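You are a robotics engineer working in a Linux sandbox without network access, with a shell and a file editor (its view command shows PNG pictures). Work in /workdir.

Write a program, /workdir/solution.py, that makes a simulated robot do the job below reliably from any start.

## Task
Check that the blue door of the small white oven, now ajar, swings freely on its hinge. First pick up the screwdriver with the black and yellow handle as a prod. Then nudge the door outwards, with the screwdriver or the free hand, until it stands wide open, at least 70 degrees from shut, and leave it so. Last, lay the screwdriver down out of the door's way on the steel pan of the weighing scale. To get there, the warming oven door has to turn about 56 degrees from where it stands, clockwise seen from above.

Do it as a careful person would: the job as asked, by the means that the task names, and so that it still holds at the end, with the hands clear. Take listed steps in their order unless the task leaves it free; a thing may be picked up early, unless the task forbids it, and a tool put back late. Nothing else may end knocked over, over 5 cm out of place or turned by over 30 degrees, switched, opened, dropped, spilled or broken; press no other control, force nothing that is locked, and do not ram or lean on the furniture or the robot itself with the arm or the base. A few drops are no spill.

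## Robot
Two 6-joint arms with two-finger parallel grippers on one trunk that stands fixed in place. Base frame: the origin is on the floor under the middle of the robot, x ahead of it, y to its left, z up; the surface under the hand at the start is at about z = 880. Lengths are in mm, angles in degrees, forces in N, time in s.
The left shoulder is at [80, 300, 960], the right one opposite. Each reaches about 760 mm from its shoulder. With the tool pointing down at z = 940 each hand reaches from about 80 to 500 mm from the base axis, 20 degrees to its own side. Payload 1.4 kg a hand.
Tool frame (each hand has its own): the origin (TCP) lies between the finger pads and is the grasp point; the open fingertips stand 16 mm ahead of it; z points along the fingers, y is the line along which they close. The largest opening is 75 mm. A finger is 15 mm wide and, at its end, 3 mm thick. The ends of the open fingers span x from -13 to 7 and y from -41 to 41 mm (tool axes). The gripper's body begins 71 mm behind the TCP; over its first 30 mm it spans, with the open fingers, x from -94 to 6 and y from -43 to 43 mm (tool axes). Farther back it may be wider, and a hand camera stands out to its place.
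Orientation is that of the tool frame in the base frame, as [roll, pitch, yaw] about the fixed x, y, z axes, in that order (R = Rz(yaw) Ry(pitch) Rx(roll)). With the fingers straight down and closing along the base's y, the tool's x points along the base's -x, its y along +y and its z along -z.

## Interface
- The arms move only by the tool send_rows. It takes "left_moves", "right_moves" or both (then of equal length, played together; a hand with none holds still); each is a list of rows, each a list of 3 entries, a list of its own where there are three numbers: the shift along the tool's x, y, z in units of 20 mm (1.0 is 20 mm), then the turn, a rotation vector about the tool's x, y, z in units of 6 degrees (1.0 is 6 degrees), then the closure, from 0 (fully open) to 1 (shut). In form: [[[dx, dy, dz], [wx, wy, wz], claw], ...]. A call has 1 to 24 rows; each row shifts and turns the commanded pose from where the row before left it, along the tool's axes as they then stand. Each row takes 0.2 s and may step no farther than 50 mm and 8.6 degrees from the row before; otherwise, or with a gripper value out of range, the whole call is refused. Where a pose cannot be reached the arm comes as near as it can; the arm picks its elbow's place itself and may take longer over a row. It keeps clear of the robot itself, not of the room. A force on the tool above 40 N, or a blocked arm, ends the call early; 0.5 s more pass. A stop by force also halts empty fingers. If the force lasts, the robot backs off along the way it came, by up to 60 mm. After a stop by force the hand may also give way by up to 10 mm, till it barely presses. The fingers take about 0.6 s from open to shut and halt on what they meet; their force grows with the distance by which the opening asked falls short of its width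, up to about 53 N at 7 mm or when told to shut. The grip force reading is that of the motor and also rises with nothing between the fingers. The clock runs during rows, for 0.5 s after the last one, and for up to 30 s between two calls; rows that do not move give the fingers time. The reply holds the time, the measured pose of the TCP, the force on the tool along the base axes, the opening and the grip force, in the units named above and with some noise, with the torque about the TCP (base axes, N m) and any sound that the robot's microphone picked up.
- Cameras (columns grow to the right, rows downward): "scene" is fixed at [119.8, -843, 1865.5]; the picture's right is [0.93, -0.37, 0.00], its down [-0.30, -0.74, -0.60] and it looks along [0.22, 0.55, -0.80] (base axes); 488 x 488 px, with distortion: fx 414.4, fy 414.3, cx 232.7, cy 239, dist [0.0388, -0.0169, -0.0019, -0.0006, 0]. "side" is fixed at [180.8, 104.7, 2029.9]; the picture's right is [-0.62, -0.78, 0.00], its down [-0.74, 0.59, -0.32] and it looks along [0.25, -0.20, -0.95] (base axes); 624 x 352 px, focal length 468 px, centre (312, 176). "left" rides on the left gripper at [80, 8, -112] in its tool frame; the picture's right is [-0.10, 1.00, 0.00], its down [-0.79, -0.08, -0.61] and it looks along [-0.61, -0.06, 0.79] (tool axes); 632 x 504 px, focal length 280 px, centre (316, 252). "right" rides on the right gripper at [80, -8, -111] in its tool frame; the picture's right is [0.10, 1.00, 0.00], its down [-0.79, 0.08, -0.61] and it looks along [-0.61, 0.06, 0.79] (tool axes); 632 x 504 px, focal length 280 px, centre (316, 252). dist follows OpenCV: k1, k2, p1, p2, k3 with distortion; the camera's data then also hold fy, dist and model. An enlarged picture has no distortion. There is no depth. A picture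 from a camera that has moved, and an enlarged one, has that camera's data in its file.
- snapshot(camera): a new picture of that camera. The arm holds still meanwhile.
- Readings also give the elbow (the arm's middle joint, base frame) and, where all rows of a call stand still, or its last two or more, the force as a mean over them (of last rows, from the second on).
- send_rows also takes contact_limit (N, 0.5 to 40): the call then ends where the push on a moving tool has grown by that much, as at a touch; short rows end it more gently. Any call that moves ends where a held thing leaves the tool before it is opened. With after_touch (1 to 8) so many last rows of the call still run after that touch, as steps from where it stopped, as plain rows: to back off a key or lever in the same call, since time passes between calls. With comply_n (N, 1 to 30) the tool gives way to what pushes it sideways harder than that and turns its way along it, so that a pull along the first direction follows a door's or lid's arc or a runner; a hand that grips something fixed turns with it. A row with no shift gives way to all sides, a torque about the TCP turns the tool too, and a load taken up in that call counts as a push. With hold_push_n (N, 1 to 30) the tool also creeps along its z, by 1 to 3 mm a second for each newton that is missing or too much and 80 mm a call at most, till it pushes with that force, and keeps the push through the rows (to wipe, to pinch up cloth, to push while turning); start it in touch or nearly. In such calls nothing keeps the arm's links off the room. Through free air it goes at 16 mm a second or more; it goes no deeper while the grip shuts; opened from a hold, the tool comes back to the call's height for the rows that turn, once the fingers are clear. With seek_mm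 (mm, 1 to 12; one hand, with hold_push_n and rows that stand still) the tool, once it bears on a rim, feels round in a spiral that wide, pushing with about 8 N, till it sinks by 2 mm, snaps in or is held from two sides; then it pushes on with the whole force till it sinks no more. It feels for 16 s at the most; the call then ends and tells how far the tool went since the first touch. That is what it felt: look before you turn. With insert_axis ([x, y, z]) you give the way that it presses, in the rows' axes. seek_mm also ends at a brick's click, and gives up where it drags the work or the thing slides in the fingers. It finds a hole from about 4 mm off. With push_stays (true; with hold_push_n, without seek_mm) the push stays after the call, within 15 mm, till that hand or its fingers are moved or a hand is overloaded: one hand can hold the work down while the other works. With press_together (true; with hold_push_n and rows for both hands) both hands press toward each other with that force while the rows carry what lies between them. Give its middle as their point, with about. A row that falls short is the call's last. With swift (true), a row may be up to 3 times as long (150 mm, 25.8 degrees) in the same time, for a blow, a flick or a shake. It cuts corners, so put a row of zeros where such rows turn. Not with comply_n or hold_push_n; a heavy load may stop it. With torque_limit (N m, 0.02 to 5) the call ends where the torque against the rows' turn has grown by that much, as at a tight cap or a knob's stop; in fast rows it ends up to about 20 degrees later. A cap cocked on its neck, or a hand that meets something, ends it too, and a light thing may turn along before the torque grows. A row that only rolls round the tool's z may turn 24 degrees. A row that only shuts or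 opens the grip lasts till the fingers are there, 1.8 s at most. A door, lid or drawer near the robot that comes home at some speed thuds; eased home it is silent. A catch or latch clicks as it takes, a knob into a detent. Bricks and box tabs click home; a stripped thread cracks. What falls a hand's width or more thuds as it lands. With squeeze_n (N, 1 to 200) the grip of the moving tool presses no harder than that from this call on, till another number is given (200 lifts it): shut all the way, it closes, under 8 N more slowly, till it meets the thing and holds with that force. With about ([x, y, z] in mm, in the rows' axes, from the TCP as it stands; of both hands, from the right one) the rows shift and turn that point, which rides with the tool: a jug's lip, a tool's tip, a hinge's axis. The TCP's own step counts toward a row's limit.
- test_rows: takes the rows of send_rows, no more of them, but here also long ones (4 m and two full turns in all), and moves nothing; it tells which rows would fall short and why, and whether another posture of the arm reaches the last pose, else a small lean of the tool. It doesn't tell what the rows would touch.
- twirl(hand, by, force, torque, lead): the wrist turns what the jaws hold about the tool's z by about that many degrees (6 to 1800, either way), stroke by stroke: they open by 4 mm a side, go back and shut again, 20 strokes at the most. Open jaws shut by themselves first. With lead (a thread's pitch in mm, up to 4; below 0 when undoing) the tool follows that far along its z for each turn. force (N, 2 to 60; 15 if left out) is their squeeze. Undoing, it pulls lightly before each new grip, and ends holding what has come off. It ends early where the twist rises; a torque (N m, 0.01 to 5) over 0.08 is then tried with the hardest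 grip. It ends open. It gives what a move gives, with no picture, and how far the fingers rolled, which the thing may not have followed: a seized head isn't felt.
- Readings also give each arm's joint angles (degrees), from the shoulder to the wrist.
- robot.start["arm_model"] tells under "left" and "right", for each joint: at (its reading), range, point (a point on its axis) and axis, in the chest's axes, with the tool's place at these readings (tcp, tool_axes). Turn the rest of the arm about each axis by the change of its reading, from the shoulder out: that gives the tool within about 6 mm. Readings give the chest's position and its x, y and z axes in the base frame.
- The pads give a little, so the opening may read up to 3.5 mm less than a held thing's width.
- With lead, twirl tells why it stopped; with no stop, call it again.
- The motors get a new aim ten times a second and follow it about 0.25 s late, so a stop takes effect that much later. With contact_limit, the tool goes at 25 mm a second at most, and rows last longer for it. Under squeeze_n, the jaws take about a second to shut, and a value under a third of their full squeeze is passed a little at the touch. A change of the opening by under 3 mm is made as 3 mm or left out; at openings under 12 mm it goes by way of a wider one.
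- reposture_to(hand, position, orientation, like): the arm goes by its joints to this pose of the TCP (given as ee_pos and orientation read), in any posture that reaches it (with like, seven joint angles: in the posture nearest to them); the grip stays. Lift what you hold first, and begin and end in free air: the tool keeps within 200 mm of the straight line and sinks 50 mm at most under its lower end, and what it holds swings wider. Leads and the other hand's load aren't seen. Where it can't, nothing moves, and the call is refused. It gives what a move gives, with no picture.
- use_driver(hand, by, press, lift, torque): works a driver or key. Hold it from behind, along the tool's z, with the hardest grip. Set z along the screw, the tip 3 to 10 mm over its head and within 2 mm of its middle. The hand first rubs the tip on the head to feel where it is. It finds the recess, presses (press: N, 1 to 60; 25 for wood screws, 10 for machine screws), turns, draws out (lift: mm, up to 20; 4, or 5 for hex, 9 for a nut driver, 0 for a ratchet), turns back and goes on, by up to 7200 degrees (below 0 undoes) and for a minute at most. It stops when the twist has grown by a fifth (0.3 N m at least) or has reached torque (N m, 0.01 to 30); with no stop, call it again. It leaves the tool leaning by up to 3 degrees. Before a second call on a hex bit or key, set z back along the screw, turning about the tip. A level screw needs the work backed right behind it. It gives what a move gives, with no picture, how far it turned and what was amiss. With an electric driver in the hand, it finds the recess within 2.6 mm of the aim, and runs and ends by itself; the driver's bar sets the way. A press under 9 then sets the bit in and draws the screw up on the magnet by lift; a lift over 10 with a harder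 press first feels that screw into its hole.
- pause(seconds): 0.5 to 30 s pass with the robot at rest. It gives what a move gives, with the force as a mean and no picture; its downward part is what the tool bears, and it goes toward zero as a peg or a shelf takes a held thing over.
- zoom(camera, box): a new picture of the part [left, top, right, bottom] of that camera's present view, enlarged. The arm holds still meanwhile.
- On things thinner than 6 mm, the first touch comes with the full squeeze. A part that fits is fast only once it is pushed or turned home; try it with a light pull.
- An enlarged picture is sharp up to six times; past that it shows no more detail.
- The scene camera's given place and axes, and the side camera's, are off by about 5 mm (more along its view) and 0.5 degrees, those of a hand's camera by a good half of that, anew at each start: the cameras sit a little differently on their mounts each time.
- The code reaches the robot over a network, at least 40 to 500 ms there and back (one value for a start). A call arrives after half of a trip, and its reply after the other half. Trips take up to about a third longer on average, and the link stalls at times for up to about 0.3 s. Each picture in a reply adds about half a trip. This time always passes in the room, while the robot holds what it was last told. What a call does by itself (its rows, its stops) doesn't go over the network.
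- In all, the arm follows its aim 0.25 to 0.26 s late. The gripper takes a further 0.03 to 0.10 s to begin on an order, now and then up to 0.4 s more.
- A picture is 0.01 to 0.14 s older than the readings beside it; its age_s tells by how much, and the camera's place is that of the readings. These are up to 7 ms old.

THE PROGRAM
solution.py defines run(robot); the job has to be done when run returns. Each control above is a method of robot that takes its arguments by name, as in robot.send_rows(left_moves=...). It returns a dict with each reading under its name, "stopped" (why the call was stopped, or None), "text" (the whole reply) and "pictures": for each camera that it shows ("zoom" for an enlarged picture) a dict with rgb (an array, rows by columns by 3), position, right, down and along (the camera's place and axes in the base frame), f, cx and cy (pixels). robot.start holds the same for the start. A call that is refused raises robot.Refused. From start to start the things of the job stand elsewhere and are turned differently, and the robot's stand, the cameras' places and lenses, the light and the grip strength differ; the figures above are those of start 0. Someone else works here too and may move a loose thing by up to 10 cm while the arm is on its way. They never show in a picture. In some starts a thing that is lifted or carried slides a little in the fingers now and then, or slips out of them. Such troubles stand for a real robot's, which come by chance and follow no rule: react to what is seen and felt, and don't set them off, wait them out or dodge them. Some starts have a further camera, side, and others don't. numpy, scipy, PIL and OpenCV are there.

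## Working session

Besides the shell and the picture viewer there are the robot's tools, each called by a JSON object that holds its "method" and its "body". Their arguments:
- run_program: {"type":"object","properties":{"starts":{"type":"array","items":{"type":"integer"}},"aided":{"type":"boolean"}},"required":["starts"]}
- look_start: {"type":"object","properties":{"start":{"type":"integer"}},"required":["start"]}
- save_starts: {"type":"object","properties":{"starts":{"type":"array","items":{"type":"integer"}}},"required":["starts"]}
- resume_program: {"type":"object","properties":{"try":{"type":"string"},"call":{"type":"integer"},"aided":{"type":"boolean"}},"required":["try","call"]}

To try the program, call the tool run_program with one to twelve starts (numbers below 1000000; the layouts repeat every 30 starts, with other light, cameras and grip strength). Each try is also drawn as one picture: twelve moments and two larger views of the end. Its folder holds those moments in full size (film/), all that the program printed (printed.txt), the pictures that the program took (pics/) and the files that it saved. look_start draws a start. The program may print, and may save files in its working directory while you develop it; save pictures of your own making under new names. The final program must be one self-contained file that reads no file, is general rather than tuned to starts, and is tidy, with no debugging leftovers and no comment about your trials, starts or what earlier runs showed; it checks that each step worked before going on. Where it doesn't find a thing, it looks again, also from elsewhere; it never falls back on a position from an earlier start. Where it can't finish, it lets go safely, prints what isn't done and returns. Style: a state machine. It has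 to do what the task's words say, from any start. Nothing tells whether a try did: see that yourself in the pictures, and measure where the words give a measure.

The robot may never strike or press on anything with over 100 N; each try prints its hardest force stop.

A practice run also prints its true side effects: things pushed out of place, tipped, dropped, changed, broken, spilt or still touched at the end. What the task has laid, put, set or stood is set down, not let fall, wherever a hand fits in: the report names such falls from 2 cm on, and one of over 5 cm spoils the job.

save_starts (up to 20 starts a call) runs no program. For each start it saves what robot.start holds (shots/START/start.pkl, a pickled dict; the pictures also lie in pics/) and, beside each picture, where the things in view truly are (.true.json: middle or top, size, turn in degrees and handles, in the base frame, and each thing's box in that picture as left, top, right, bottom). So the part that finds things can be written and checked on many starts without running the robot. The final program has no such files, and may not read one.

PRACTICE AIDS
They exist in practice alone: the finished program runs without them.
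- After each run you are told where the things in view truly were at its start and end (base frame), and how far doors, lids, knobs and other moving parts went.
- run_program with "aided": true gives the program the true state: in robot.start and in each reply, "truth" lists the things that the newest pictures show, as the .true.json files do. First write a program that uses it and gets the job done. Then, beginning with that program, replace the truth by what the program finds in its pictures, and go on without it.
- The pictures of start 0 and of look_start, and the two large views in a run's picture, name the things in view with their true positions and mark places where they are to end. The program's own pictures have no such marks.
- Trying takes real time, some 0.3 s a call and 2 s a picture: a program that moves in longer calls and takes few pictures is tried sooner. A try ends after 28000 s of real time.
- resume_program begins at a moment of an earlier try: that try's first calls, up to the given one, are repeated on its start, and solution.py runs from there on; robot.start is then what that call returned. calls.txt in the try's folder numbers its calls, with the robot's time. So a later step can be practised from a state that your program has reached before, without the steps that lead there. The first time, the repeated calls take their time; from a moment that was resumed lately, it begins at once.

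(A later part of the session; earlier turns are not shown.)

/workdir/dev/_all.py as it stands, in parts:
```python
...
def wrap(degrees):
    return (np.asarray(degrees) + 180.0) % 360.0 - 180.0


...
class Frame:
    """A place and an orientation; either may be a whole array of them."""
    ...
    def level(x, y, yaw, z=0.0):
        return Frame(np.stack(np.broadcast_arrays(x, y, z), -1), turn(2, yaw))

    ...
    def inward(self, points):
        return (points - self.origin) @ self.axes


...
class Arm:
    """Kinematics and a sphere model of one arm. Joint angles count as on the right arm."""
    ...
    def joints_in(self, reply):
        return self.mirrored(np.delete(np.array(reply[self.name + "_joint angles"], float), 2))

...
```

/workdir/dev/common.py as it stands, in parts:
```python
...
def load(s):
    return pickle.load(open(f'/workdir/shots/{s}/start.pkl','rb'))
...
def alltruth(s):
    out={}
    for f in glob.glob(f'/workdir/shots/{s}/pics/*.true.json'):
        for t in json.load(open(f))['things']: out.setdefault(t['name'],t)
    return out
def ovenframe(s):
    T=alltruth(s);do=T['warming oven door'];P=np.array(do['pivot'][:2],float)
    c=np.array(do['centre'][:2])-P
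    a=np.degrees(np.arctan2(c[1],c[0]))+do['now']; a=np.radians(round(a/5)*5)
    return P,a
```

```bash
cd /workdir/dev/src; cat d_views.py e_finders.py
```

```text
# ------------------------------------------------------------------------------------- pictures

Edges = namedtuple("Edges", "view locate normals looks")


class View:
    """A picture with its camera. Colours are kept as yellowness, brightness and redness (logarithmic)."""

    def __init__(self, picture, correction=BASE):
        given = Frame(picture["position"], np.column_stack([picture[k] for k in ("right", "down", "along")]))
        self.frame = correction @ given
        self.focal = np.array([picture["f"], picture.get("fy", picture["f"])], float)
        self.centre = np.array([picture["cx"], picture["cy"]], float) - 0.5
        self.lens = np.array(picture.get("dist", np.zeros(5)), float)
        red, green, blue = np.log(np.moveaxis(np.asarray(picture["rgb"], np.float32), -1, 0) + 12.0)
        self.colour = np.dstack([(red + green) / 2 - blue, (red + green + blue) / 3, red - green])
        self.colour = cv2.GaussianBlur(self.colour, (0, 0), 0.7)
        self.size = np.array(self.colour.shape[1::-1])
        self.open = np.ones(self.colour.shape[:2], np.float32)

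    def depth(self, points):
        return self.frame.inward(points)[..., 2]

    def pixels(self, points, frame=None):
        p = (frame or self.frame).inward(points)
        x, y = np.moveaxis(np.clip(p[..., :2] / np.maximum(p[..., 2:], 1e-3), -20, 20), -1, 0)
        k1, k2, p1, p2, k3 = self.lens
        r2 = np.minimum(x * x + y * y, 1.5)
        gain = 1 + r2 * (k1 + r2 * (k2 + r2 * k3))
        bent = [x * gain + 2 * p1 * x * y + p2 * (r2 + 2 * x * x), y * gain + 2 * p2 * x * y + p1 * (r2 + 2 * y * y)]
        return np.stack(bent, -1) * self.focal + self.centre

    def on_level(self, pixels, z):
        """Where the rays through these pixels meet the height z."""
        flat = (np.reshape(pixels, (-1, 1, 2)) - self.centre) / self.focal
        flat = cv2.undistortPoints(flat, np.eye(3), self.lens)[:, 0]
        rays = np.column_stack([flat, np.ones(len(flat))]) @ self.frame.axes.T
        return self.frame.origin + rays * ((z - self.frame.origin[2]) / np.minimum(rays[:, 2], -0.02))[:, None]

    def cover(self, centres, radii):
        """Marks the parts of the picture that these spheres hide."""
        depth = self.depth(centres)
        front = depth > radii + 5.0
        for pixel, size in zip(self.pixels(centres[front]), self.focal[0] * radii[front] / depth[front]):
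            cv2.circle(self.open, (int(round(pixel[0])), int(round(pixel[1]))), int(size + 1), 0.0, -1)

    @staticmethod
    def sample(image, pixels):
        """Values of an image at these pixels, zero outside it."""
        flat = np.reshape(pixels, (-1, 2)).astype(np.float32)
        padded = np.pad(flat, ((0, 512 - len(flat) % 512), (0, 0))).reshape(-1, 512, 2)
        values = cv2.remap(image, padded, None, cv2.INTER_LINEAR, borderMode=cv2.BORDER_CONSTANT)
        return values.reshape((-1,) + image.shape[2:])[:len(flat)].reshape(pixels.shape[:-1] + image.shape[2:])

    def shows(self, points, boxes=()):
        seen = self.sample(self.open, self.pixels(points)) > 0.99
        for box in boxes:
            seen &= ~box.hides(points, self.frame.origin)
        return seen

    def find_edges(self, pixels, normals, looks, reach):
        """Searches along each normal for a colour step (inside minus outside) that has the expected look."""
        steps = np.arange(-reach - 2, reach + 3)
        line = pixels[:, None] + steps[:, None] * normals[:, None]
        value = (self.sample(self.colour, line) * looks[:, None]).sum(-1)
        clear = self.sample(self.open, line) > 0.99
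        rise = (value[:, :-2] - value[:, 2:]) * (clear[:, :-2] & clear[:, 2:])
        near = np.exp(-0.5 * (steps[2:-2] / (reach + 0.5)) ** 2)
        best = np.argmax(rise[:, 1:-1] * near, 1) + 1
        left, peak, right = (rise[np.arange(len(best)), best + k] for k in (-1, 0, 1))
        offset = steps[best + 1] + np.clip(0.5 * (left - right) / np.minimum(left - 2 * peak + right, -1e-6), -1, 1)
        return offset, np.clip((peak - 0.03) / 0.12, 0.0, 1.0)


def fit_edges(outline, guess, mean, spread, reaches):
    """Adjusts parameters until the edges that outline(parameters) predicts lie on those in the pictures.

    The parameters are held near mean as far as spread says. Returns them with the share of the
    predicted edge points that were found, and the number of these points.
    """
    params, mean, spread = (np.array(v, float) for v in (guess, mean, spread))
    share, count = 0.0, 0
    for reach in reaches:
        groups = [edges for edges in outline(params) if len(edges.normals)]
        if not groups:
            return params, 0.0, 0

        def across(p):
            return np.concatenate([(edges.locate(p) * edges.normals).sum(1) for edges in groups])

        found = [e.view.find_edges(e.locate(params), e.normals, e.looks, reach) for e in groups]
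        offset, strength = (np.concatenate(part) for part in zip(*found))
        now = across(params)
        slope = np.column_stack([(across(params + 0.01 * step) - now) / 0.01 for step in np.diag(spread)])
        prior, change = (mean - params) / spread, np.zeros(len(params))
        for width in np.geomspace(reach, max(0.8, reach / 5), 6):
            weight = 0.3 * strength / (1 + ((offset - slope @ change) / width) ** 2) ** 2 / max(1.0, width / 2) ** 2
            change = np.linalg.solve((slope.T * weight) @ slope + np.eye(len(params)),
                                     (slope.T * weight) @ offset + prior)
        params = params + change * spread
        share, count = np.mean((np.abs(offset - slope @ change) < 1.5) & (strength > 0.3)), len(offset)
    return params, share, count


def box_outline(view, box, others, spacing=12.0):
    """Points on the visible outline of a box, in its frame, with their outward normals in the picture."""
    eye = box.frame.inward(view.frame.origin)
    ends = np.array([box.low, box.high])
    faces = np.array([eye < box.low, eye > box.high])
    points, ways = [np.empty((0, 3))], [np.empty((0, 3))]
    for axis, a, b in grid(range(3), range(2), range(2)).astype(int):
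        i, j = (axis + 1) % 3, (axis + 2) % 3
        run = np.arange(box.low[axis] + spacing, box.high[axis] - 0.6 * spacing, spacing)
        if faces[a, i] != faces[b, j]:
            edge = np.empty((len(run), 3))
            edge[:, axis], edge[:, i], edge[:, j] = run, ends[a, i], ends[b, j]
            points.append(edge)
            ways.append(np.tile(np.eye(3)[axis], (len(run), 1)))
    points, ways = np.vstack(points), np.vstack(ways)
    seen = view.shows(box.frame.outward(points), others)
    points, ways = points[seen], ways[seen]
    here = view.pixels(box.frame.outward(points))
    normals = unit(view.pixels(box.frame.outward(points + ways)) - here)[:, ::-1] * [1, -1]
    inward = view.pixels(box.frame.outward(points + unit(ends.mean(0) - points))) - here
    return points, -normals * np.sign((normals * inward).sum(1))[:, None]


def box_edges(view, shapes, params, looks, camera=None):
    """Edges of the boxes shapes(params) that have a look; camera(params) may give the camera's frame."""
    boxes = shapes(params)
    parts = {name: box_outline(view, boxes[name], [b for n, b in boxes.items() if n != name]) for name in looks}

    def locate(p):
        moved = shapes(p)
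        points = np.vstack([moved[name].frame.outward(part[0]) for name, part in parts.items()])
        return view.pixels(points, camera(p) if camera else None)

    return Edges(view, locate, np.vstack([part[1] for part in parts.values()]),
                 np.vstack([np.tile(looks[name], (len(part[0]), 1)) for name, part in parts.items()]))


def nudged(frame, pivot, six):
    """A frame turned about a pivot by the last three of six numbers and shifted by the first three."""
    rotation = spin(six[3:])
    return Frame(pivot + six[:3] + rotation @ (frame.origin - pivot), rotation @ frame.axes)


# ------------------------------------------------------------------------------- finding things

OVEN_LOOKS = {"door": (-1.0, 0.0, -0.5), "body": (-1.0, 1.0, 0.0), "panel": (-1.0, 1.0, 0.0), "plate": (-1.0, -0.5, 0.0)}
SCALE_LOOKS = {"scale": (-0.7, -0.5, 0.0), "pan": (-0.5, 0.7, 0.0)}
CAMERA_ERROR = np.array([4.0, 4.0, 5.0, 0.4, 0.4, 0.4])


def ramp(value, low, high):
    return np.clip((value - low) / (high - low), 0.0, 1.0).astype(np.float32)


def wood_colour(view):
    """The colour of the bench top in this picture; other colours are judged against it."""
    colours = view.colour[::3, ::3][view.open[::3, ::3] > 0.5]
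    bright = colours[colours[:, 1] > np.percentile(colours[:, 1], 90) - 0.7]
    warm = bright[(bright[:, 0] > 0.15) & (bright[:, 0] < 0.65)]
    if len(warm) < 50:
        return np.array([0.3, np.median(bright[:, 1]), 0.13])
    return np.median(warm[warm[:, 0] > np.percentile(warm[:, 0], 80) - 0.1], 0)


def blobs(mask, most):
    """Middles of the largest patches in a mask."""
    _, _, stats, middles = cv2.connectedComponentsWithStats(mask.astype(np.uint8))
    order = np.argsort(-stats[1:, cv2.CC_STAT_AREA])[:most] + 1
    return middles[order[stats[order, cv2.CC_STAT_AREA] >= 4]]


def door_evidence(view):
    """Positive where the picture is as blue as the door, negative where it is not."""
    colour = view.colour - wood_colour(view)
    return (ramp(-(colour[..., 0] + colour[..., 2]) / 2, 0.27, 0.39) * 2 - 1) * view.open


def door_scores(view, frames, others=()):
    """How much blue each of these door poses would explain, in door areas."""
    evidence = door_evidence(view)
    for box in others:
        corners = view.pixels(box.corners()).astype(np.int32)
        evidence[(evidence < 0) & (cv2.fillConvexPoly(np.zeros_like(evidence), cv2.convexHull(corners), 1.0) > 0)] = 0
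    evidence = cv2.resize(evidence, None, fx=0.25, fy=0.25, interpolation=cv2.INTER_AREA)
    corners = door_box(frames).corners()
    area = DOOR_WIDTH * 270.0 * (view.focal[0] / 4 / view.depth(corners).mean()) ** 2
    mask, scores = np.zeros(evidence.shape, np.uint8), []
    for outline in np.round(((view.pixels(corners) + 0.5) / 4 - 0.5) * 16).astype(np.int32):
        mask[:] = 0
        cv2.fillConvexPoly(mask, cv2.convexHull(outline), 1, shift=4)
        scores.append(evidence[mask > 0].sum())
    return np.array(scores) / area


def find_oven(views):
    """The oven's frame, the door's angle, and a correction for each fixed camera; None if not found."""
    seeds = np.vstack([view.on_level(blobs(cv2.erode(door_evidence(view), np.ones((3, 3))) > 0, 2), BENCH_Z + 160)
                       for view in views if (cv2.erode(door_evidence(view), np.ones((5, 5))) > 0).any()] + [np.empty((0, 3))])
    if not len(seeds):
        return None
    poses = np.vstack([grid(x + np.arange(-80, 81, 40), y + np.arange(-80, 81, 40), range(0, 180, 12)) for x, y, _ in seeds])
    middle = Frame((-DOOR_WIDTH / 2, 0.0, 0.0), np.eye(3))
    for step in (np.array([15, 15, 4]), np.array([6, 6, 2]), None):
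        scores = sum(door_scores(view, Frame.level(*poses.T) @ middle) for view in views)
        best = poses[np.argmax(scores)]
        if step is not None:
            poses = best + grid(*[range(-3, 4)] * 3) * step
    if scores.max() < 0.08:
        return None

    # A slab looks the same from both ends; the hinge is at the end that puts the robot before the oven.
    doors = [Frame.level(best[0], best[1], best[2] + flip) @ middle for flip in (0, 180)]
    door = min(doors, key=lambda frame: door_frame(frame, -DOOR_AJAR).inward(np.zeros(3))[1])

    def shapes(p):
        return {**oven_boxes(Frame.level(*p[:3]), p[3]), "plate": PLATE}

    def camera(i):
        return lambda p: nudged(views[i].frame, views[i].frame.origin, p[4 + 6 * i:10 + 6 * i])

    def outline(p):
        return [box_edges(view, shapes, p, OVEN_LOOKS, camera(i)) for i, view in enumerate(views)]

    guess = np.r_[door.origin[:2], bearing(door.axes[:, 0]) + DOOR_AJAR, DOOR_AJAR, np.zeros(6 * len(views))]
    spread = np.r_[40.0, 40.0, 6.0, 3.0, np.tile(CAMERA_ERROR, len(views))]
    p, share, _ = fit_edges(outline, guess, guess, spread, (12, 10, 7, 5, 3, 3))
    if share < 0.4:
        return None
    return Frame.level(*p[:3]), p[3], [camera(i)(p) @ view.frame.inverse() for i, view in enumerate(views)]


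def find_door_angle(views, oven):
    """The door's angle from shut; None if the door does not show well enough."""
    angles = np.arange(0.0, 106.0, 2.0)
    body = oven_boxes(oven, 0.0)["body"]
    scores = sum(door_scores(view, door_frame(oven, angles), [body]) for view in views)
    guess = [angles[np.argmax(scores)]]

    def outline(p):
        return [box_edges(view, lambda q: oven_boxes(oven, q[0]), p, {"door": OVEN_LOOKS["door"]}) for view in views]

    p, share, count = fit_edges(outline, guess, guess, [3.0], (8, 5, 3))
    return float(p[0]) if share > 0.4 and count >= 15 else None


def find_scale(views, oven, angle):
    """The scale's frame, from its grey pan, dark key strip and the wood round it; None if not found."""
    parts = ((grid(range(-110, 111, 44), range(-110, 111, 44), [PAN_Z]), 0),
             (grid(range(-130, 131, 26), (-155, -198), [BENCH_Z + 34]), 1),
             (np.vstack([grid((-175, 175), range(-180, 141, 64), [PAN_Z - 20]), grid(range(-120, 121, 60), [175], [PAN_Z - 20])]), 2))
    blocks = list(oven_boxes(oven, angle).values())
    maps, seeds = [], [np.empty((0, 3))]
    for view in views:
        colour = view.colour - wood_colour(view)
        grey = ramp(-colour[..., 0], 0.08, 0.16)
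        pan = grey * ramp(colour[..., 1], -0.55, -0.3)
        strip = ramp(-(colour[..., 0] + colour[..., 2]) / 2, 0.2, 0.27) * ramp(-colour[..., 1], 0.15, 0.35)
        visible = view.open.copy()
        for box in blocks:
            cv2.fillConvexPoly(visible, cv2.convexHull(view.pixels(box.corners()).astype(np.int32)), 0.0)
        maps.append([(2 * likeness - 1) * visible for likeness in (pan, strip, 1 - pan)])
        middles = blobs(strip * visible > 0.5, 5)
        if len(middles):
            seeds.append(view.on_level(middles, BENCH_Z + 34))
    poses = [np.empty((0, 3))]
    for seed in np.vstack(seeds):
        x, y, yaw = grid(range(-120, 121, 40), (140, 175, 210), range(0, 360, 10)).T
        poses.append(np.column_stack([(seed + apply(turn(2, yaw), np.column_stack([x, y, 0 * x])))[:, :2], yaw]))
    poses = np.vstack(poses)
    if not len(poses):
        return None
    for step in (np.array([10, 10, 3]), np.array([4, 4, 1]), None):
        frames = Frame.level(*poses.T)
        scores = sum(view.sample(image[k], view.pixels(frames.outward(points))).mean(-1)
                     for view, image in zip(views, maps) for points, k in parts)
        best = poses[np.argmax(scores)]
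        if step is not None:
            poses = best + grid(*[range(-3, 4)] * 3) * step

    def shapes(p):
        return {**scale_boxes(Frame.level(*p)), **oven_boxes(oven, angle)}

    p, share, count = fit_edges(lambda q: [box_edges(view, shapes, q, SCALE_LOOKS) for view in views],
                                best, best, (20.0, 20.0, 5.0), (8, 5, 3, 3))
    return Frame.level(*p) if scores.max() > 0.8 and share > 0.4 and count >= 30 else None


def driver_surface(view, frames, x, around, extra=0.0, radius=None):
    """Points on the screwdriver at x along it, turned by the angle around from the side that faces the camera."""
    centres = frames.outward(np.column_stack([x, 0 * x, 0 * x]))
    axis = frames.axes[..., None, :, 0]
    beside = unit(np.cross(axis, centres - view.frame.origin))
    facing = np.cross(axis, beside)
    radius = ((handle_radius(x) if radius is None else radius) + extra + 0 * x)[:, None]
    return centres + radius * (np.cos(np.radians(around))[:, None] * facing + np.sin(np.radians(around))[:, None] * beside)


def driver_colours(view):
    """How yellow and how black each pixel is."""
    colour = view.colour - wood_colour(view)
    yellow = ramp(colour[..., 0], 0.12, 0.28) * ramp(colour[..., 1], -1.3, -0.9) * ramp(-colour[..., 2], -0.3, -0.15)
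    return yellow, ramp(-colour[..., 1], 0.2, 0.5) * (1 - yellow)


def driver_scores(view, frames, colours, blocks=()):
    """How well each pose of the screwdriver agrees with the picture: up to 3 for the handle, 1 for the shaft."""
    yellow, black = colours

    def mean(image, xs, angles, extra=0.0):
        points = driver_surface(view, frames, *grid(xs, angles).T, extra)
        return (view.sample(image, view.pixels(points)) * view.shows(points, blocks)).mean(-1)

    face = (-40, 0, 40)
    score = (mean(2 * yellow - 1, (-41, -36), face) + mean(2 * yellow - 1, (36, 42), face)
             + mean(2 * black - 1, (-25, -12, 0, 12, 24), face)
             - mean(yellow + 0.3 * black, (-38, -20, 0, 20, 40), (-90, 90), 7.0))
    xs = np.arange(COLLAR_END + 12, TIP, 9.0)
    lines = [driver_surface(view, frames, xs, 0 * xs + 90, radius=r) for r in (0.0, -9.0, 9.0)]
    on, left, right = (view.sample(view.colour, view.pixels(line))[..., :2] for line in lines)
    seen = view.shows(lines[1], blocks) & view.shows(lines[2], blocks)
    ridge = np.sqrt(np.maximum((on - left) * (on - right), 0.0))
    return score + (ramp(ridge @ [1.0, 0.5], 0.02, 0.12) * seen).mean(-1)


def driver_edges(view, frame_of, params, blocks=()):
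    """Edges of the screwdriver: the handle's outline, its two colour borders and the dark blade."""
    frame = frame_of(params)
    eye = view.frame.origin
    centres = frame.outward(np.column_stack([PROFILE[:, 0], np.zeros((len(PROFILE), 2))]))
    yellow_look, black_look = (0.7, 0.0, 0.0), (-0.3, -0.5, 0.0)
    points, outside, looks = [], [], []

    x, around = grid(np.r_[-36, np.arange(-27, 28, 6), 36, 41], (-90, 90)).T
    points.append(driver_surface(view, frame, x, around))
    outside.append(driver_surface(view, frame, x, around, 1.0))
    looks += [black_look if CAP_END < at < NECK else yellow_look for at in x]

    sight = unit(frame.origin - eye)
    onward = unit(frame.axes[:, 0] - sight * (sight @ frame.axes[:, 0]))
    fan = np.radians(np.arange(-50, 51, 20))[:, None]
    for end, sign in ((0, -1.0), (-1, 1.0)):
        rays = sign * np.cos(fan) * onward + np.sin(fan) * np.cross(sight, onward)
        reach = ((rays @ (centres - centres[end]).T) + PROFILE[:, 1])
        widest = np.argmax(reach, 1)
        points.append(centres[widest] + rays * PROFILE[widest, 1:])
        outside.append(points[-1] + rays)
        looks += [yellow_look] * len(fan)

    around = np.arange(-50.0, 51.0, 20.0)
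    for border, sign in ((CAP_END, 1.0), (NECK, -1.0)):
        points.append(driver_surface(view, frame, 0 * around + border, around))
        outside.append(points[-1] + sign * frame.axes[:, 0])
        looks += [(0.7, 0.3, 0.0)] * len(around)

    x, around = grid((BLADE + 4, BLADE + 8, BLADE + 12), (-90, 90)).T
    points += [driver_surface(view, frame, x, around, radius=2.5), frame.outward([[TIP, 0, 0]] * 3)]
    outside += [driver_surface(view, frame, x, around, radius=3.5), frame.outward([[TIP + 1, 0, 0]] * 3)]
    looks += [black_look] * (len(x) + 3)

    points, outside, looks = np.vstack(points), np.vstack(outside), np.array(looks)
    seen = view.shows(points, blocks)
    local = frame.inward(points[seen])
    return Edges(view, lambda p: view.pixels(frame_of(p).outward(local)),
                 unit(view.pixels(outside[seen]) - view.pixels(points[seen])), looks[seen])


def fit_driver(view, frame_of, guess, mean, spread, blocks=()):
    """Fits the screwdriver's pose frame_of(parameters) to one picture."""
    size = view.focal[0] / max(view.depth(frame_of(guess).origin), 60.0)
    reaches = [int(max(2, round(mm * size))) for mm in (6, 4, 3, 2)]
    return fit_edges(lambda p: [driver_edges(view, frame_of, p, blocks)], guess, mean, spread, reaches)


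def find_driver(view, heights, blocks, doubt):
    """The screwdriver lying at one of these heights, and how sure that is; None if it does not show.

    doubt gives how far (mm) its height and how far (degrees) its slope may be off in this camera.
    """
    colours = driver_colours(view)
    middles = blobs(colours[0] * view.open > 0.6, 14)
    if not len(middles):
        return None
    found = []
    for height in heights:
        for seed in view.on_level(middles, height + 5.0):
            offset, yaw = grid((-40.0, 41.0), range(0, 360, 5)).T
            poses = np.column_stack([seed[:2] - offset[:, None] * turn(2, yaw)[:, :2, 0], 0 * yaw + height, yaw])
            scores = driver_scores(view, driver_frame(*poses.T), colours, blocks)
            found += [(scores[half].max(), poses[half][np.argmax(scores[half])]) for half in (offset < 0, offset > 0)]
    results = []
    for _, pose in sorted(found, key=lambda item: -item[0])[:5]:
        height = pose[2]
        for step in (1.0, 0.4):
            sight = unit(pose[:3] - view.frame.origin)
            moves = grid((-6, -3, 0, 3, 6), (-6, -3, 0, 3, 6), (-1.5, 0, 1.5), (-4, -2, 0, 2, 4)) * step
            poses = pose + moves * [1, 1, 0, 1] + moves[:, 2:3] * doubt[0] * np.r_[sight, 0.0]
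            pose = poses[np.argmax(driver_scores(view, driver_frame(*poses.T), colours, blocks))]
        mean = np.r_[pose[:2], height, pose[3], 0.0]
        p, share, count = fit_driver(view, lambda q: driver_frame(*q), np.r_[pose, 0.0], mean,
                                     (20.0, 20.0, doubt[0], 8.0, doubt[1]), blocks)
        results.append((driver_scores(view, driver_frame(*p), colours, blocks) + share, count, p))
    score, count, p = max(results, key=lambda item: item[0])
    return (driver_frame(*p), float(score)) if score > 2.2 and count >= 20 else None
```

```bash
cd /workdir/dev; cat common.py lib.py t_vis.py t_sd.py exp_base.py
```

```text
import pickle, json, glob, os, numpy as np, cv2
def load(s):
    return pickle.load(open(f'/workdir/shots/{s}/start.pkl','rb'))
def truth(s):
    return json.load(open(f'/workdir/shots/{s}/pics/000_scene.true.json'))['things']
def thing(T,n):
    for t in T:
        if t['name']==n: return t
def montage(ims, cols, size=None):
    if size: ims=[cv2.resize(i,size,interpolation=cv2.INTER_AREA) for i in ims]
    h=max(i.shape[0] for i in ims); w=max(i.shape[1] for i in ims)
    rows=(len(ims)+cols-1)//cols
    M=np.zeros((rows*h,cols*w,3),np.uint8)
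    for k,i in enumerate(ims):
        M[(k//cols)*h:(k//cols)*h+i.shape[0],(k%cols)*w:(k%cols)*w+i.shape[1]]=i
    return M
def save(name,rgb): cv2.imwrite('/workdir/view/'+name,np.ascontiguousarray(rgb[...,::-1]))
def alltruth(s):
    out={}
    for f in glob.glob(f'/workdir/shots/{s}/pics/*.true.json'):
        for t in json.load(open(f))['things']: out.setdefault(t['name'],t)
    return out
def ovenframe(s):
    T=alltruth(s);do=T['warming oven door'];P=np.array(do['pivot'][:2],float)
    c=np.array(do['centre'][:2])-P
    a=np.degrees(np.arctan2(c[1],c[0]))+do['now']; a=np.radians(round(a/5)*5)
    return P,a
import glob,os
from common import *
def source(upto='z'):
    return ''.join(open(f).read() for f in sorted(glob.glob('/workdir/dev/src/*.py')) if os.path.basename(f)[0]<=upto)
_s=source();open('/workdir/dev/_all.py','w').write(_s)
from _all import *
np.set_printoptions(precision=1,suppress=True,linewidth=200)
from lib import *
import time,sys
def mkview(s,c,corr=BASE):
    d=load(s);v=View(d['pictures'][c],corr)
    for h in ['left','right']:
        a=Arm(h,d);C,R=a.spheres(a.joints_in(d),75);v.cover(C,R+6);b=beads(a.foot,a.foot-80*UP,50,3);v.cover(b[:,:3],b[:,3])
    v.cover(MAST[:,:3],MAST[:,3])
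    return v
if __name__=='__main__':
  cams=sys.argv[1].split(',');E=[];verbose=len(sys.argv)>2
  for s in sorted(int(x) for x in os.listdir('../shots')):
    t0=time.time();P,a=ovenframe(s);T=alltruth(s);views=[mkview(s,c) for c in cams]
    r=find_oven(views)
    if r is None: print(s,'NO OVEN');continue
    ov,ang,corr=r;t1=time.time();views=[mkview(s,c,k) for c,k in zip(cams,corr)]
    F=Frame.level(P[0],P[1],np.degrees(a));eo=(ov.outward([[400,-50,0]])-F.outward([[400,-50,0]]))[0,:2]
    da=find_door_angle(views,ov);sc=find_scale(views,ov,ang);t2=time.time()
    pan=T['parts scale pan'];es=np.r_[sc.origin[:2]-pan['top'][:2],wrap(bearing(sc.axes[:,0])-pan['yaw']-90)] if sc else np.full(3,np.nan)
    sd=T['flat screwdriver'];out=''
    for v in views:
        f=find_driver(v,[895.5,945.5],list(oven_boxes(ov,ang).values()),(1,1))
        ed=np.r_[f[0].outward([[55,0,0]])[0]-sd['centre'],wrap(bearing(f[0].axes[:,0])-sd['yaw']),f[1]] if f else np.full(5,np.nan);out+=' '+str(ed)
        if v is views[0]: e0=ed
    E.append(np.r_[eo,wrap(bearing(ov.axes[:,0])-np.degrees(a)),ang-30,(da or np.nan)-30,es,e0[:4],e0[:2]-eo])
    if verbose or not sc or not da or np.isnan(e0[0]) or np.nanmax(np.abs(E[-1]))>10: print(s,'oven',E[-1][:5],'scale',es,'sd',out,'%.1f %.1f %.1f'%(t1-t0,t2-t1,time.time()-t2))
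  E=np.array(E);print('mean',np.nanmean(E,0));print('std ',np.nanstd(E,0));print('max ',np.nanmax(np.abs(E),0))
from lib import *
L0=pickle.load(open('../runs/004_start0/log.pkl','rb'));L12=pickle.load(open('../runs/003_start12/log.pkl','rb'))
a=Arm('right',load(0));ims=[]
def draw(v,pic,f,size=400):
    e=driver_edges(v,lambda p:f,None);uv=e.locate(None);c=v.pixels(f.outward([[55,0,0]]))[0];h=np.abs(uv-c).max()*1.15;k=size/2/h
    im=cv2.warpAffine(pic['rgb'],np.array([[k,0,size/2-k*c[0]],[0,k,size/2-k*c[1]]]),(size,size),flags=cv2.INTER_CUBIC)
    for u in uv: cv2.circle(im,tuple(int(x) for x in np.round((u-c)*k+size/2)),1,(255,0,255),-1)
    return im
if __name__=='__main__':
  for i in [0,1,4,7]:
    pic=L0[i][1]['pictures']['right'];v=View(pic);tool=v.frame@Frame(a.camera,a.tool_in(load(0)).axes.T@View(load(0)['pictures']['right']).frame.axes).inverse()
    S=np.vstack([a.hand_spheres()[:13],a.finger_spheres(75)]);v.cover(tool.outward(S[:,:3]),S[:,3])
    r=find_driver(v,[895.5],[],(10,4));sd=thing(L0[i][1]['truth'],'flat screwdriver')
    if r is None: print(i,None);ims.append(cv2.resize((pic['rgb']*(0.5+.5*v.open[...,None])).astype(np.uint8),(400,400)));continue
    f=r[0];print(i,tool.origin,'err',f.outward([[55,0,0]])[0]-sd['centre'],'handle',f.outward([[-5,0,0]])[0]-sd['handles'][0],'yaw',wrap(bearing(f.axes[:,0])-sd['yaw']),'rise',np.degrees(f.axes[2,0]),r[1]);ims.append(draw(v,pic,f))
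  pic=L12[1][1]['pictures']['zoom'];v=View(pic);f,sc=find_driver(v,[895.5],[],(3,3));print(f.origin,bearing(f.axes[:,0]),np.degrees(f.axes[2,0]),sc);ims.append(draw(v,pic,f))
  save('m.png',np.hstack(ims))
import numpy as np, cv2, pickle
from scipy.spatial.transform import Rotation as Ro
np.set_printoptions(precision=1,suppress=True,linewidth=200)
def rx(a):
    c,s=np.cos(np.radians(a)),np.sin(np.radians(a));return np.array([[1,0,0],[0,c,-s],[0,s,c]])
def ry(a):
    c,s=np.cos(np.radians(a)),np.sin(np.radians(a));return np.array([[c,0,s],[0,1,0],[-s,0,c]])
def rz(a):
    c,s=np.cos(np.radians(a)),np.sin(np.radians(a));return np.array([[c,-s,0],[s,c,0],[0,0,1]])
R0=np.array([[0,0,1],[0,1,0],[-1,0,0.]])
def fk(q,side=-1):
    R=rz(q[0]);p=np.array([60,300*side,960.])+R@[20,0,0]
    R=R@ry(q[1]);p=p+R@[0,0,264];R=R@ry(q[2]-90);p=p+R@[245,0,60];R=R@ry(q[3]);p=p+R@[74,0,0]
    R=R@rz(90-q[4])@rx(q[5])@R0
    return p+R@[44,0,166.3],R
def pose(r,h='right'):
    return np.array(r[h+'_ee_pos']),Ro.from_euler('xyz',r[h+'_orientation'],degrees=True).as_matrix()
def joints(r,h='right'):
    q=np.array(r[h+'_joint angles']);return q[[0,1,3,4,5,6]]
def tool(yaw,tilt,roll=0):
    return rz(yaw)@ry(90-tilt)@rx(roll)@R0
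class Arm:
    def __init__(s,robot,h='right'):
        s.robot=robot;s.h=h;s.r=robot.start;s.p,s.R=pose(s.r,h);s.claw=0;s.log=[]
    def go(s,p,R,step=30,astep=6,rest=2,**kw):
        p=np.array(p,float)
        rv=Ro.from_matrix(s.R.T@R).as_rotvec(degrees=True)
        n=int(max(1,np.ceil(np.linalg.norm(p-s.p)/step),np.ceil(np.linalg.norm(rv)/astep)))
        rows=[];Rc=s.R
        for i in range(n):
            rows.append([list(map(float,Rc.T@(p-s.p)/n/20)),list(map(float,rv/n/6)),s.claw]);Rc=Rc@Ro.from_rotvec(rv/n,degrees=True).as_matrix()
        rows+=[[[0,0,0],[0,0,0],s.claw]]*rest
        for i in range(0,len(rows),24):
            s.r=s.robot.send_rows(**{s.h+'_moves':rows[i:i+24]},**kw)
            if s.r['stopped']: print('STOP',s.r['stopped']);break
        s.p,s.R=p,R
        s.report()
        return s.r
    def report(s):
        pm,Rm=pose(s.r,s.h);q=joints(s.r,s.h)
        print('t',s.r['t'],'cmd',s.p,'err',pm-s.p,'rot',Ro.from_matrix(Rm@s.R.T).as_rotvec(degrees=True),'q',q,'fk',fk(q)[0]-pm,'F',s.r[s.h+'_ft_force'],'w',s.r[s.h+'_grip_width'],list(s.r.get('pictures',{})))
    def snap(s,cam,tag=''):
        r=s.robot.snapshot(camera=cam);s.log.append((tag,r));return r
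    def zoom(s,cam,box,tag=''):
        r=s.robot.zoom(camera=cam,box=[int(b) for b in box]);s.log.append((tag,r));return r
    def dump(s): pickle.dump(s.log,open('log.pkl','wb'))
def proj(c,P):
    d=np.array(P,float)-c['position'];z=d@c['along']
    return np.array([c['cx']+c['f']*(d@c['right'])/z,c['cy']+c['f']*(d@c['down'])/z])
```

View /workdir/start0/pics/000_scene.png

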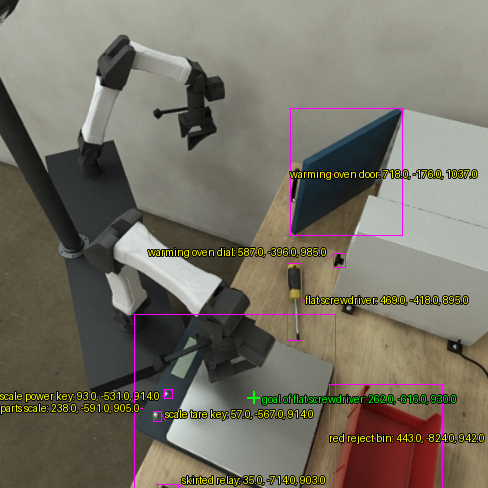

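View /workdir/start0/pics/000_side.png

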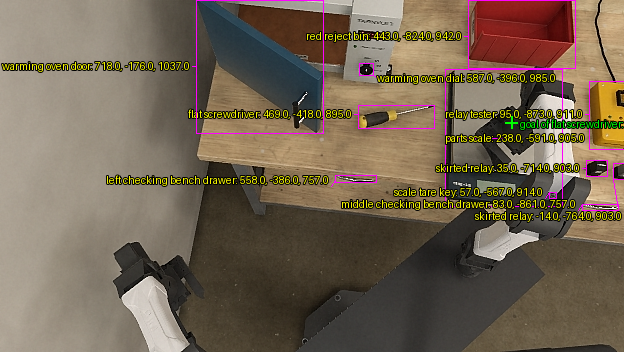

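```bash
cd /workdir/dev; cat > t_lay.py <<'EOF'
from lib import *
for s in range(30):
    d=load(s);P,a=ovenframe(s);T=alltruth(s);F=Frame.level(P[0],P[1],np.degrees(a))
    sd=T.get('flat screwdriver');pan=T['parts scale pan'];R=Arm('right',d);Lf=Arm('left',d)
    h=F.inward(np.array(sd['handles'][0],float))
    print(s,'oven',P,round(np.degrees(a)),'| Rfoot',F.inward(R.foot)[:2].round(),'Lfoot',F.inward(Lf.foot)[:2].round(),'| h',h[:2].round(),'yaw',round(float(wrap(sd['yaw']-np.degrees(a)))),'pan',F.inward(np.array(pan['top'],float))[:2].round(),round(float(wrap(pan['yaw']+90-np.degrees(a)))),'R',F.inward(np.array(d['right_ee_pos'])).round(),'L',F.inward(np.array(d['left_ee_pos'])).round())
print(json.dumps(alltruth(0),indent=0).replace('\n',' ')[:3500])
EOF
python3 t_lay.py
```

```text
0 oven [ 882. -133.] -135 | Rfoot [ 699. -463.] Lfoot [ 275. -887.] | h [ 438. -114.] yaw 23 pan [780. -97.] 0 R [ 771. -218.  980.] L [  35. -647.  886.]
1 oven [918. -98.] -135 | Rfoot [ 750. -464.] Lfoot [ 325. -888.] | h [443. -85.] yaw 11 pan [780. -35.] 0 R [ 805. -214.  984.] L [  89. -652.  889.]
2 oven [918. -98.] -135 | Rfoot [ 750. -464.] Lfoot [ 325. -888.] | h [ 436. -173.] yaw 108 pan [780. -59.] 0 R [ 798. -210.  974.] L [  86. -649.  885.]
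3 oven [918. -98.] -135 | Rfoot [ 750. -464.] Lfoot [ 325. -888.] | h [ 457. -216.] yaw 76 pan [779.  47.] 0 R [ 804. -213.  980.] L [  89. -648.  885.]
4 oven [ 882. -133.] -135 | Rfoot [ 699. -463.] Lfoot [ 275. -887.] | h [ 528. -136.] yaw 92 pan [779. -25.] 0 R [ 778. -221.  980.] L [  35. -649.  885.]
5 oven [718. 480.] -90 | Rfoot [ 780. -658.] Lfoot [ 180. -658.] | h [324. -94.] yaw -14 pan [741.  17.] 0 R [ 780. -321.  884.] L [ 180. -320.  885.]
6 oven [ 918. -168.] -135 | Rfoot [ 700. -513.] Lfoot [ 276. -938.] | h [ 463. -136.] yaw -32 pan [780. -83.] 0 R [ 783. -265.  984.] L [  36. -699.  885.]
7 oven [918. -98.] -135 | Rfoot [ 750. -464.] Lfoot [ 325. -888.] | h [ 558. -136.] yaw 179 pan [780.  62.] 0 R [ 811. -215.  981.] L [  91. -650.  889.]
8 oven [ 847. -168.] -135 | Rfoot [ 650. -463.] Lfoot [ 226. -887.] | h [ 548. -179.] yaw 88 pan [780. -90.] 0 R [ 746. -230.  983.] L [ -14. -648.  885.]
9 oven [918. -98.] -135 | Rfoot [ 750. -464.] Lfoot [ 325. -888.] | h [484. -75.] yaw 159 pan [742.  16.] 0 R [ 802. -213.  979.] L [  85. -651.  885.]
10 oven [ 882. -133.] -135 | Rfoot [ 699. -463.] Lfoot [ 275. -887.] | h [513. -76.] yaw -116 pan [780. -37.] 0 R [ 773. -219.  980.] L [  37. -648.  885.]
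11 oven [918. -98.] -135 | Rfoot [ 750. -464.] Lfoot [ 325. -888.] | h [ 391. -151.] yaw 24 pan [780.  -9.] 0 R [ 802. -213.  986.] L [  84. -649.  886.]
12 oven [918. -98.] -135 | Rfoot [ 750. -464.] Lfoot [ 325. -888.] | h [ 421. -205.] yaw 21 pan [783. -81.] -1 R [ 623. -333.  874.] L [ 181. -764.  881.]
13 oven [ 953. -133.] -135 | Rfoot [ 750. -513.] Lfoot [ 325. -938.] | h [449. -98.] yaw -4 pan [ 780. -104.] 0 R [ 815. -259.  984.] L [  86. -699.  886.]
14 oven [953. -62.] -135 | Rfoot [ 800. -463.] Lfoot [ 375. -887.] | h [ 438. -246.] yaw 98 pan [781. -23.] 0 R [ 594. -335.  884.] L [ 137. -648.  885.]
15 oven [ 847. -168.] -135 | Rfoot [ 650. -463.] Lfoot [ 226. -887.] | h [ 450. -144.] yaw 128 pan [ 780. -103.] 0 R [ 734. -224.  984.] L [ -13. -649.  885.]
16 oven [918. -98.] -135 | Rfoot [ 750. -464.] Lfoot [ 325. -888.] | h [438. -38.] yaw 4 pan [780.  56.] 0 R [ 810. -215.  979.] L [  89. -652.  888.]
17 oven [ 882. -133.] -135 | Rfoot [ 699. -463.] Lfoot [ 275. -887.] | h [ 449. -100.] yaw -108 pan [745.  17.] 0 R [ 767. -217.  980.] L [  34. -648.  889.]
18 oven [ 953. -133.] -135 | Rfoot [ 750. -513.] Lfoot [ 325. -938.] | h [ 561. -141.] yaw -165 pan [ 780. -104.] 0 R [ 813. -262.  984.] L [  87. -699.  885.]
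19 oven [ 847. -168.] -135 | Rfoot [ 650. -463.] Lfoot [ 226. -887.] | h [ 444. -100.] yaw -19 pan [781. -98.] 0 R [ 743. -224.  985.] L [ -14. -650.  886.]
20 oven [918. -98.] -135 | Rfoot [ 750. -464.] Lfoot [ 325. -888.] | h [ 458. -187.] yaw 118 pan [783. -81.] -1 R [ 625. -334.  873.] L [ 190. -769.  872.]
21 oven [953. -62.] -135 | Rfoot [ 800. -463.] Lfoot [ 375. -887.] | h [336. -87.] yaw -33 pan [780. -40.] 0 R [ 591. -331.  885.] L [ 136. -651.  888.]
22 oven [ 882. -133.] -135 | Rfoot [ 699. -463.] Lfoot [ 275. -887.] | h [455. -42.] yaw 168 pan [752.  17.] 0 R [ 769. -215.  982.] L [  35. -648.  885.]
23 oven [ 882. -133.] -135 | Rfoot [ 699. -463.] Lfoot [ 275. -887.] | h [ 416. -221.] yaw 100 pan [752.  17.] 0 R [ 764. -216.  980.] L [  35. -651.  885.]
24 oven [ 847. -168.] -135 | Rfoot [ 650. -463.] Lfoot [ 226. -887.] | h [483. -59.] yaw -59 pan [781. -44.] 0 R [ 743. -228.  980.] L [ -15. -650.  885.]
25 oven [ 882. -133.] -135 | Rfoot [ 699. -463.] Lfoot [ 275. -887.] | h [ 511. -104.] yaw -155 pan [779. -71.] 0 R [ 769. -218.  970.] L [  38. -650.  885.]
26 oven [ 812. -204.] -135 | Rfoot [ 600. -464.] Lfoot [ 175. -888.] | h [ 419. -175.] yaw 106 pan [780. -46.] 0 R [ 695. -229.  980.] L [ -64. -653.  888.]
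27 oven [918. -98.] -135 | Rfoot [ 750. -464.] Lfoot [ 325. -888.] | h [ 399. -158.] yaw 96 pan [746.  16.] 0 R [ 797. -211.  980.] L [  89. -648.  886.]
28 oven [ 953. -133.] -135 | Rfoot [ 750. -513.] Lfoot [ 325. -938.] | h [ 400. -110.] yaw 3 pan [779. -75.] 0 R [ 813. -261.  984.] L [  86. -698.  885.]
29 oven [ 882. -133.] -135 | Rfoot [ 699. -463.] Lfoot [ 275. -887.] | h [ 517. -105.] yaw 65 pan [779.  55.] 0 R [ 782. -222.  980.] L [  37. -649.  884.]
{ "flat screwdriver": { "name": "flat screwdriver", "centre": [ 469.0, -418.0, 895.0 ], "size": [ 214.0, 34.0, 31.0 ], "yaw": -112.0, "tilt": 0, "foot_top_z": [ 880.0, 911.0 ], "handles": [ [ 492.0, -362.0, 895.0 ] ], "box": [ 358, 105, 434, 128 ] }, "warming oven door": { "name": "warming oven door", "centre": [ 718.0, -176.0, 1037.0 ], "handles": [ [ 575.0, -164.0, 1035.0 ] ], "moves": "turns", "axis": [ 0.0, 0.0, -1.0 ], "pivot": [ 882.0, -133.0, 895.0 ], "now": 30.0, "shut_open": [ 0.0, 100.0 ], "box": [ 196, 0, 323, 133 ] }, "parts scale pan": { "name": "parts scale pan", "top": [ 262.0, -616.0, 930.0 ], "size": [ 270.0, 280.0 ], "yaw": 135.0 }, "scale power key": { "name": "scale power key", "centre": [ 93.0, -531.0, 914.0 ], "handles": [ [ 93.0, -531.0, 915.0 ] ], "moves": "slides", "axis": [ 0.0, 0.0, -1.0 ], "now": -0.0, "shut_open": [ 0.0, 2.0 ] }, "parts scale": { "name": "parts scale", "centre": [ 238.0, -591.0, 905.0 ], "size": [ 360.0, 300.0, 50.0 ], "yaw": 135.0, "tilt": 0, "foot_top_z": [ 880.0, 930.0 ], "box": [ 445, 69, 562, 206 ] }, "scale tare key": { "name": "scale tare key", "centre": [ 57.0, -567.0, 914.0 ], "handles": [ [ 57.0, -567.0, 915.0 ] ], "moves": "slides", "axis": [ 0.0, 0.0, -1.0 ], "now": -0.0, "shut_open": [ 0.0, 2.0 ], "box": [ 549, 192, 556, 198 ] }, "skirted relay": { "name":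 "skirted relay", "centre": [ 35.0, -714.0, 903.0 ], "size": [ 28.0, 28.0, 46.0 ], "yaw": 135.0, "tilt": 0, "foot_top_z": [ 880.0, 926.0 ], "box": [ 586, 160, 607, 176 ] }, "relay tester": { "name": "relay tester", "centre": [ 95.0, -873.0, 911.0 ], "size": [ 170.0, 130.0, 62.0 ], "yaw": 135.0, "tilt": 0, "foot_top_z": [ 880.0, 942.0 ], "box": [ 589, 81, 624, 149 ] }, "red reject bin": { "name": "red reject bin", "centre": [ 443.0, -824.0, 942.0 ], "size": [ 150.0, 235.0, 125.0 ], "yaw": 135.0, "tilt": 0, "foot_top_z": [ 880.0, 1005.0 ], "handles": [ [ 524.0, -744.0, 945.0 ] ], "box": [ 468, 0, 575, 68 ] }, "warming oven dial": { "name": "warming oven dial", "centre": [ 587.0, -396.0, 985.0 ], "handles": [ [ 585.0, -394.0, 985.0 ] ], "moves": "turns", "axis": [ 0.71, -0.71, 0.0 ], "pivot": [ 597.0, -406.0, 985.0 ], "now": 0.0, "shut_open": [ 0.0, 135.0 ], "box": [ 359, 63, 373, 75 ] }, "middle checking bench drawer": { "name": "middle checking bench drawer", "centre": [ 83.0, -861.0, 757.0 ], "handles": [ [ -59.0, -718.0, 778.0 ] ], "moves": "slides", "axis": [ -0.71, 0.71, 0.0 ], "now": 0.0, "shut_open": [ 0.0, 465.0 ], "box": [ 582, 204, 618, 210 ] }, "left checking bench drawer": { "name": "left checking bench drawer", "centre": [ 558.0, -386.0, 757.0 ], "handles": [ [ 416.0, -243.0, 778.0 ] ], "moves": "slides", "axis": [ -0.71, 0.71, 0.0 ], "now": 0.0, "shut_open": [ 0.0, 465.0 ], "box": [ 335, 175, 376, 182 ] } }
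```

```bash
cd /workdir/dev; cat > t_lay.py <<'EOF'
from lib import *
d=load(0);R=Arm('right',d);L=Arm('left',d);print(R.low,R.high,L.low,L.high,R.camera,L.camera)
for s in range(30):
    d=load(s);P,a=ovenframe(s);T=alltruth(s);F=Frame.level(P[0],P[1],np.degrees(a))
    pan=T['parts scale pan'];S=Frame.level(*pan['top'][:2],pan['yaw']+90)
    o=''
    for n,t in T.items():
        if 'size' in t and 'centre' in t and n not in('flat screwdriver','parts scale'):
            o+=' %s %s'%(n.split()[-1][:6],S.inward(np.array(t['centre'],float))[:2].round().astype(int))
    print(s,'cam',F.inward(np.array(d['pictures']['scene']['position'])).round().astype(int),o,Arm('right',d).joints_in(d).round().astype(int))
EOF
python3 t_lay.py; cat /workdir/solution.py | head -50
```

```text
[-148.  -88.    2.  -88.    2. -118.] [173. 118. 175.  88. 178. 118.] [-173.  -88.    2.  -88.    2. -118.] [148. 118. 175.  88. 178. 118.] [  80.1   -6.5 -111.8] [  79.     7.8 -112.1]
0 cam [1041  -37 1866]  relay [230 -91] tester [300  64] bin [ 19 275] [-53   2 102  76  90 -53]
1 cam [1074 -117 1849]  relay [ 230 -153] tester [300   1] [-50   2 102  76  90 -50]
2 cam [ 994   32 1851]  relay [ 230 -129] tester [300  25] bin [ 20 276] [-49   3 102  75  90 -48]
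3 cam [1192    4 1752]  relay [ 231 -235] tester [301 -80] [-50   3 102  76  90 -50]
4 cam [1204  137 1668]  relay [ 231 -163] tester [301  -8] [-55   2 103  76  90 -54]
5 cam [ 163 -487 2002]  relay [ 269 -205] tester [339 -50] [ 0 27 93 60 90  0]
6 cam [1224  129 1601]  relay [ 231 -105] tester [301  50] [-55   3 101  76  90 -55]
7 cam [1429  162 1978]  relay [ 230 -250] tester [300 -95] [-51   3 102  76  90 -51]
8 cam [1999   29 1946]  relay [231 -98] tester [301  57] bin [ 21 275] [-59   0 104  76  90 -58]
9 cam [1147   51 1727]  relay [ 268 -204] [-50   3 102  76  90 -49]
10 cam [1372   71 2053]  relay [ 230 -151] tester [300   4] [-54   2 103  76  90 -54]
11 cam [  -61 -1113  2021]  relay [ 230 -179] tester [300 -24] [-49   2 101  76  90 -49]
12 cam [   43 -1079  2108]  relay [ 228 -104] [  1 -51 163  29  88 -16]
13 cam [ 102 -872 1850]  relay [230 -84] tester [300  71] bin [ 21 275] [-52   3 100  76  90 -52]
14 cam [ -59 -541 1873]  relay [ 229 -165] [ 11   8 119  54  90  11]
15 cam [1912  262 1964]  relay [231 -85] tester [301  70] bin [ 21 275] [-56   0 103  76  90 -57]
16 cam [1064   48 1865]  relay [ 230 -244] tester [300 -89] [-51   3 102  76  90 -51]
17 cam [1055   59 1863]  relay [ 264 -205] tester [334 -50] [-52   2 102  76  90 -52]
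18 cam [    3 -1076  1579]  relay [230 -84] tester [300  71] bin [ 21 275] pack [480 -74] [-52   2 101  76  90 -52]
19 cam [1566   49 1855]  relay [230 -90] tester [300  65] bin [ 19 275] [-58   1 102  76  90 -58]
20 cam [1063   31 1729]  relay [ 228 -104] [  1 -51 164  29  88 -15]
21 cam [   8 -662 1862]  relay [ 230 -148] [ 11   8 119  53  90  11]
22 cam [1219  127 1660]  relay [ 257 -205] tester [327 -50] [-53   2 102  76  90 -53]
23 cam [1260  108 1613]  relay [ 257 -205] tester [327 -50] [-52   2 102  76  90 -52]
24 cam [ 958   73 1957]  relay [ 230 -144] tester [300  11] [-58   1 104  76  90 -58]
25 cam [1561   44 1813]  relay [ 231 -117] tester [301  37] bin [ 21 275] [-53   2 105  74  90 -53]
26 cam [1988   33 2017]  relay [ 230 -142] tester [300  13] [-58   1 104  76  90 -58]
27 cam [1134  103 2191]  relay [ 264 -204] tester [334 -49] [-48   3 101  76  90 -48]
28 cam [  29 -876 1811]  relay [ 231 -113] tester [301  42] [-51   2 101  76  90 -51]
29 cam [1551  -78 1956]  relay [ 231 -243] tester [301 -88] [-56   2 103  76  91 -55]
import numpy as np, cv2, pickle
from scipy.spatial.transform import Rotation as Ro
np.set_printoptions(precision=1,suppress=True,linewidth=200)
def rx(a):
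    c,s=np.cos(np.radians(a)),np.sin(np.radians(a));return np.array([[1,0,0],[0,c,-s],[0,s,c]])
def ry(a):
    c,s=np.cos(np.radians(a)),np.sin(np.radians(a));return np.array([[c,0,s],[0,1,0],[-s,0,c]])
def rz(a):
    c,s=np.cos(np.radians(a)),np.sin(np.radians(a));return np.array([[c,-s,0],[s,c,0],[0,0,1]])
R0=np.array([[0,0,1],[0,1,0],[-1,0,0.]])
def fk(q,side=-1):
    R=rz(q[0]);p=np.array([60,300*side,960.])+R@[20,0,0]
    R=R@ry(q[1]);p=p+R@[0,0,264];R=R@ry(q[2]-90);p=p+R@[245,0,60];R=R@ry(q[3]);p=p+R@[74,0,0]
    R=R@rz(90-q[4])@rx(q[5])@R0
    return p+R@[44,0,166.3],R
def pose(r,h='right'):
    return np.array(r[h+'_ee_pos']),Ro.from_euler('xyz',r[h+'_orientation'],degrees=True).as_matrix()
def joints(r,h='right'):
    q=np.array(r[h+'_joint angles']);return q[[0,1,3,4,5,6]]
def tool(yaw,tilt,roll=0):
    return rz(yaw)@ry(90-tilt)@rx(roll)@R0
class Arm:
    def __init__(s,robot,h='right'):
        s.robot=robot;s.h=h;s.r=robot.start;s.p,s.R=pose(s.r,h);s.claw=0;s.log=[]
    def go(s,p,R,step=30,astep=6,rest=2,**kw):
        p=np.array(p,float)
        rv=Ro.from_matrix(s.R.T@R).as_rotvec(degrees=True)
        n=int(max(1,np.ceil(np.linalg.norm(p-s.p)/step),np.ceil(np.linalg.norm(rv)/astep)))
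        rows=[];Rc=s.R
        for i in range(n):
            rows.append([list(map(float,Rc.T@(p-s.p)/n/20)),list(map(float,rv/n/6)),s.claw]);Rc=Rc@Ro.from_rotvec(rv/n,degrees=True).as_matrix()
        rows+=[[[0,0,0],[0,0,0],s.claw]]*rest
        for i in range(0,len(rows),24):
            s.r=s.robot.send_rows(**{s.h+'_moves':rows[i:i+24]},**kw)
            if s.r['stopped']: print('STOP',s.r['stopped']);break
        s.p,s.R=p,R
        s.report()
        return s.r
    def report(s):
        pm,Rm=pose(s.r,s.h);q=joints(s.r,s.h)
        print('t',s.r['t'],'cmd',s.p,'err',pm-s.p,'rot',Ro.from_matrix(Rm@s.R.T).as_rotvec(degrees=True),'q',q,'fk',fk(q)[0]-pm,'F',s.r[s.h+'_ft_force'],'w',s.r[s.h+'_grip_width'],list(s.r.get('pictures',{})))
    def snap(s,cam,tag=''):
        r=s.robot.snapshot(camera=cam);s.log.append((tag,r));return r
    def zoom(s,cam,box,tag=''):
        r=s.robot.zoom(camera=cam,box=[int(b) for b in box]);s.log.append((tag,r));return r
    def dump(s): pickle.dump(s.log,open('log.pkl','wb'))
def proj(c,P):
    d=np.array(P,float)-c['position'];z=d@c['along']
    return np.array([c['cx']+c['f']*(d@c['right'])/z,c['cy']+c['f']*(d@c['down'])/z])
def test(a,p,R):
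```

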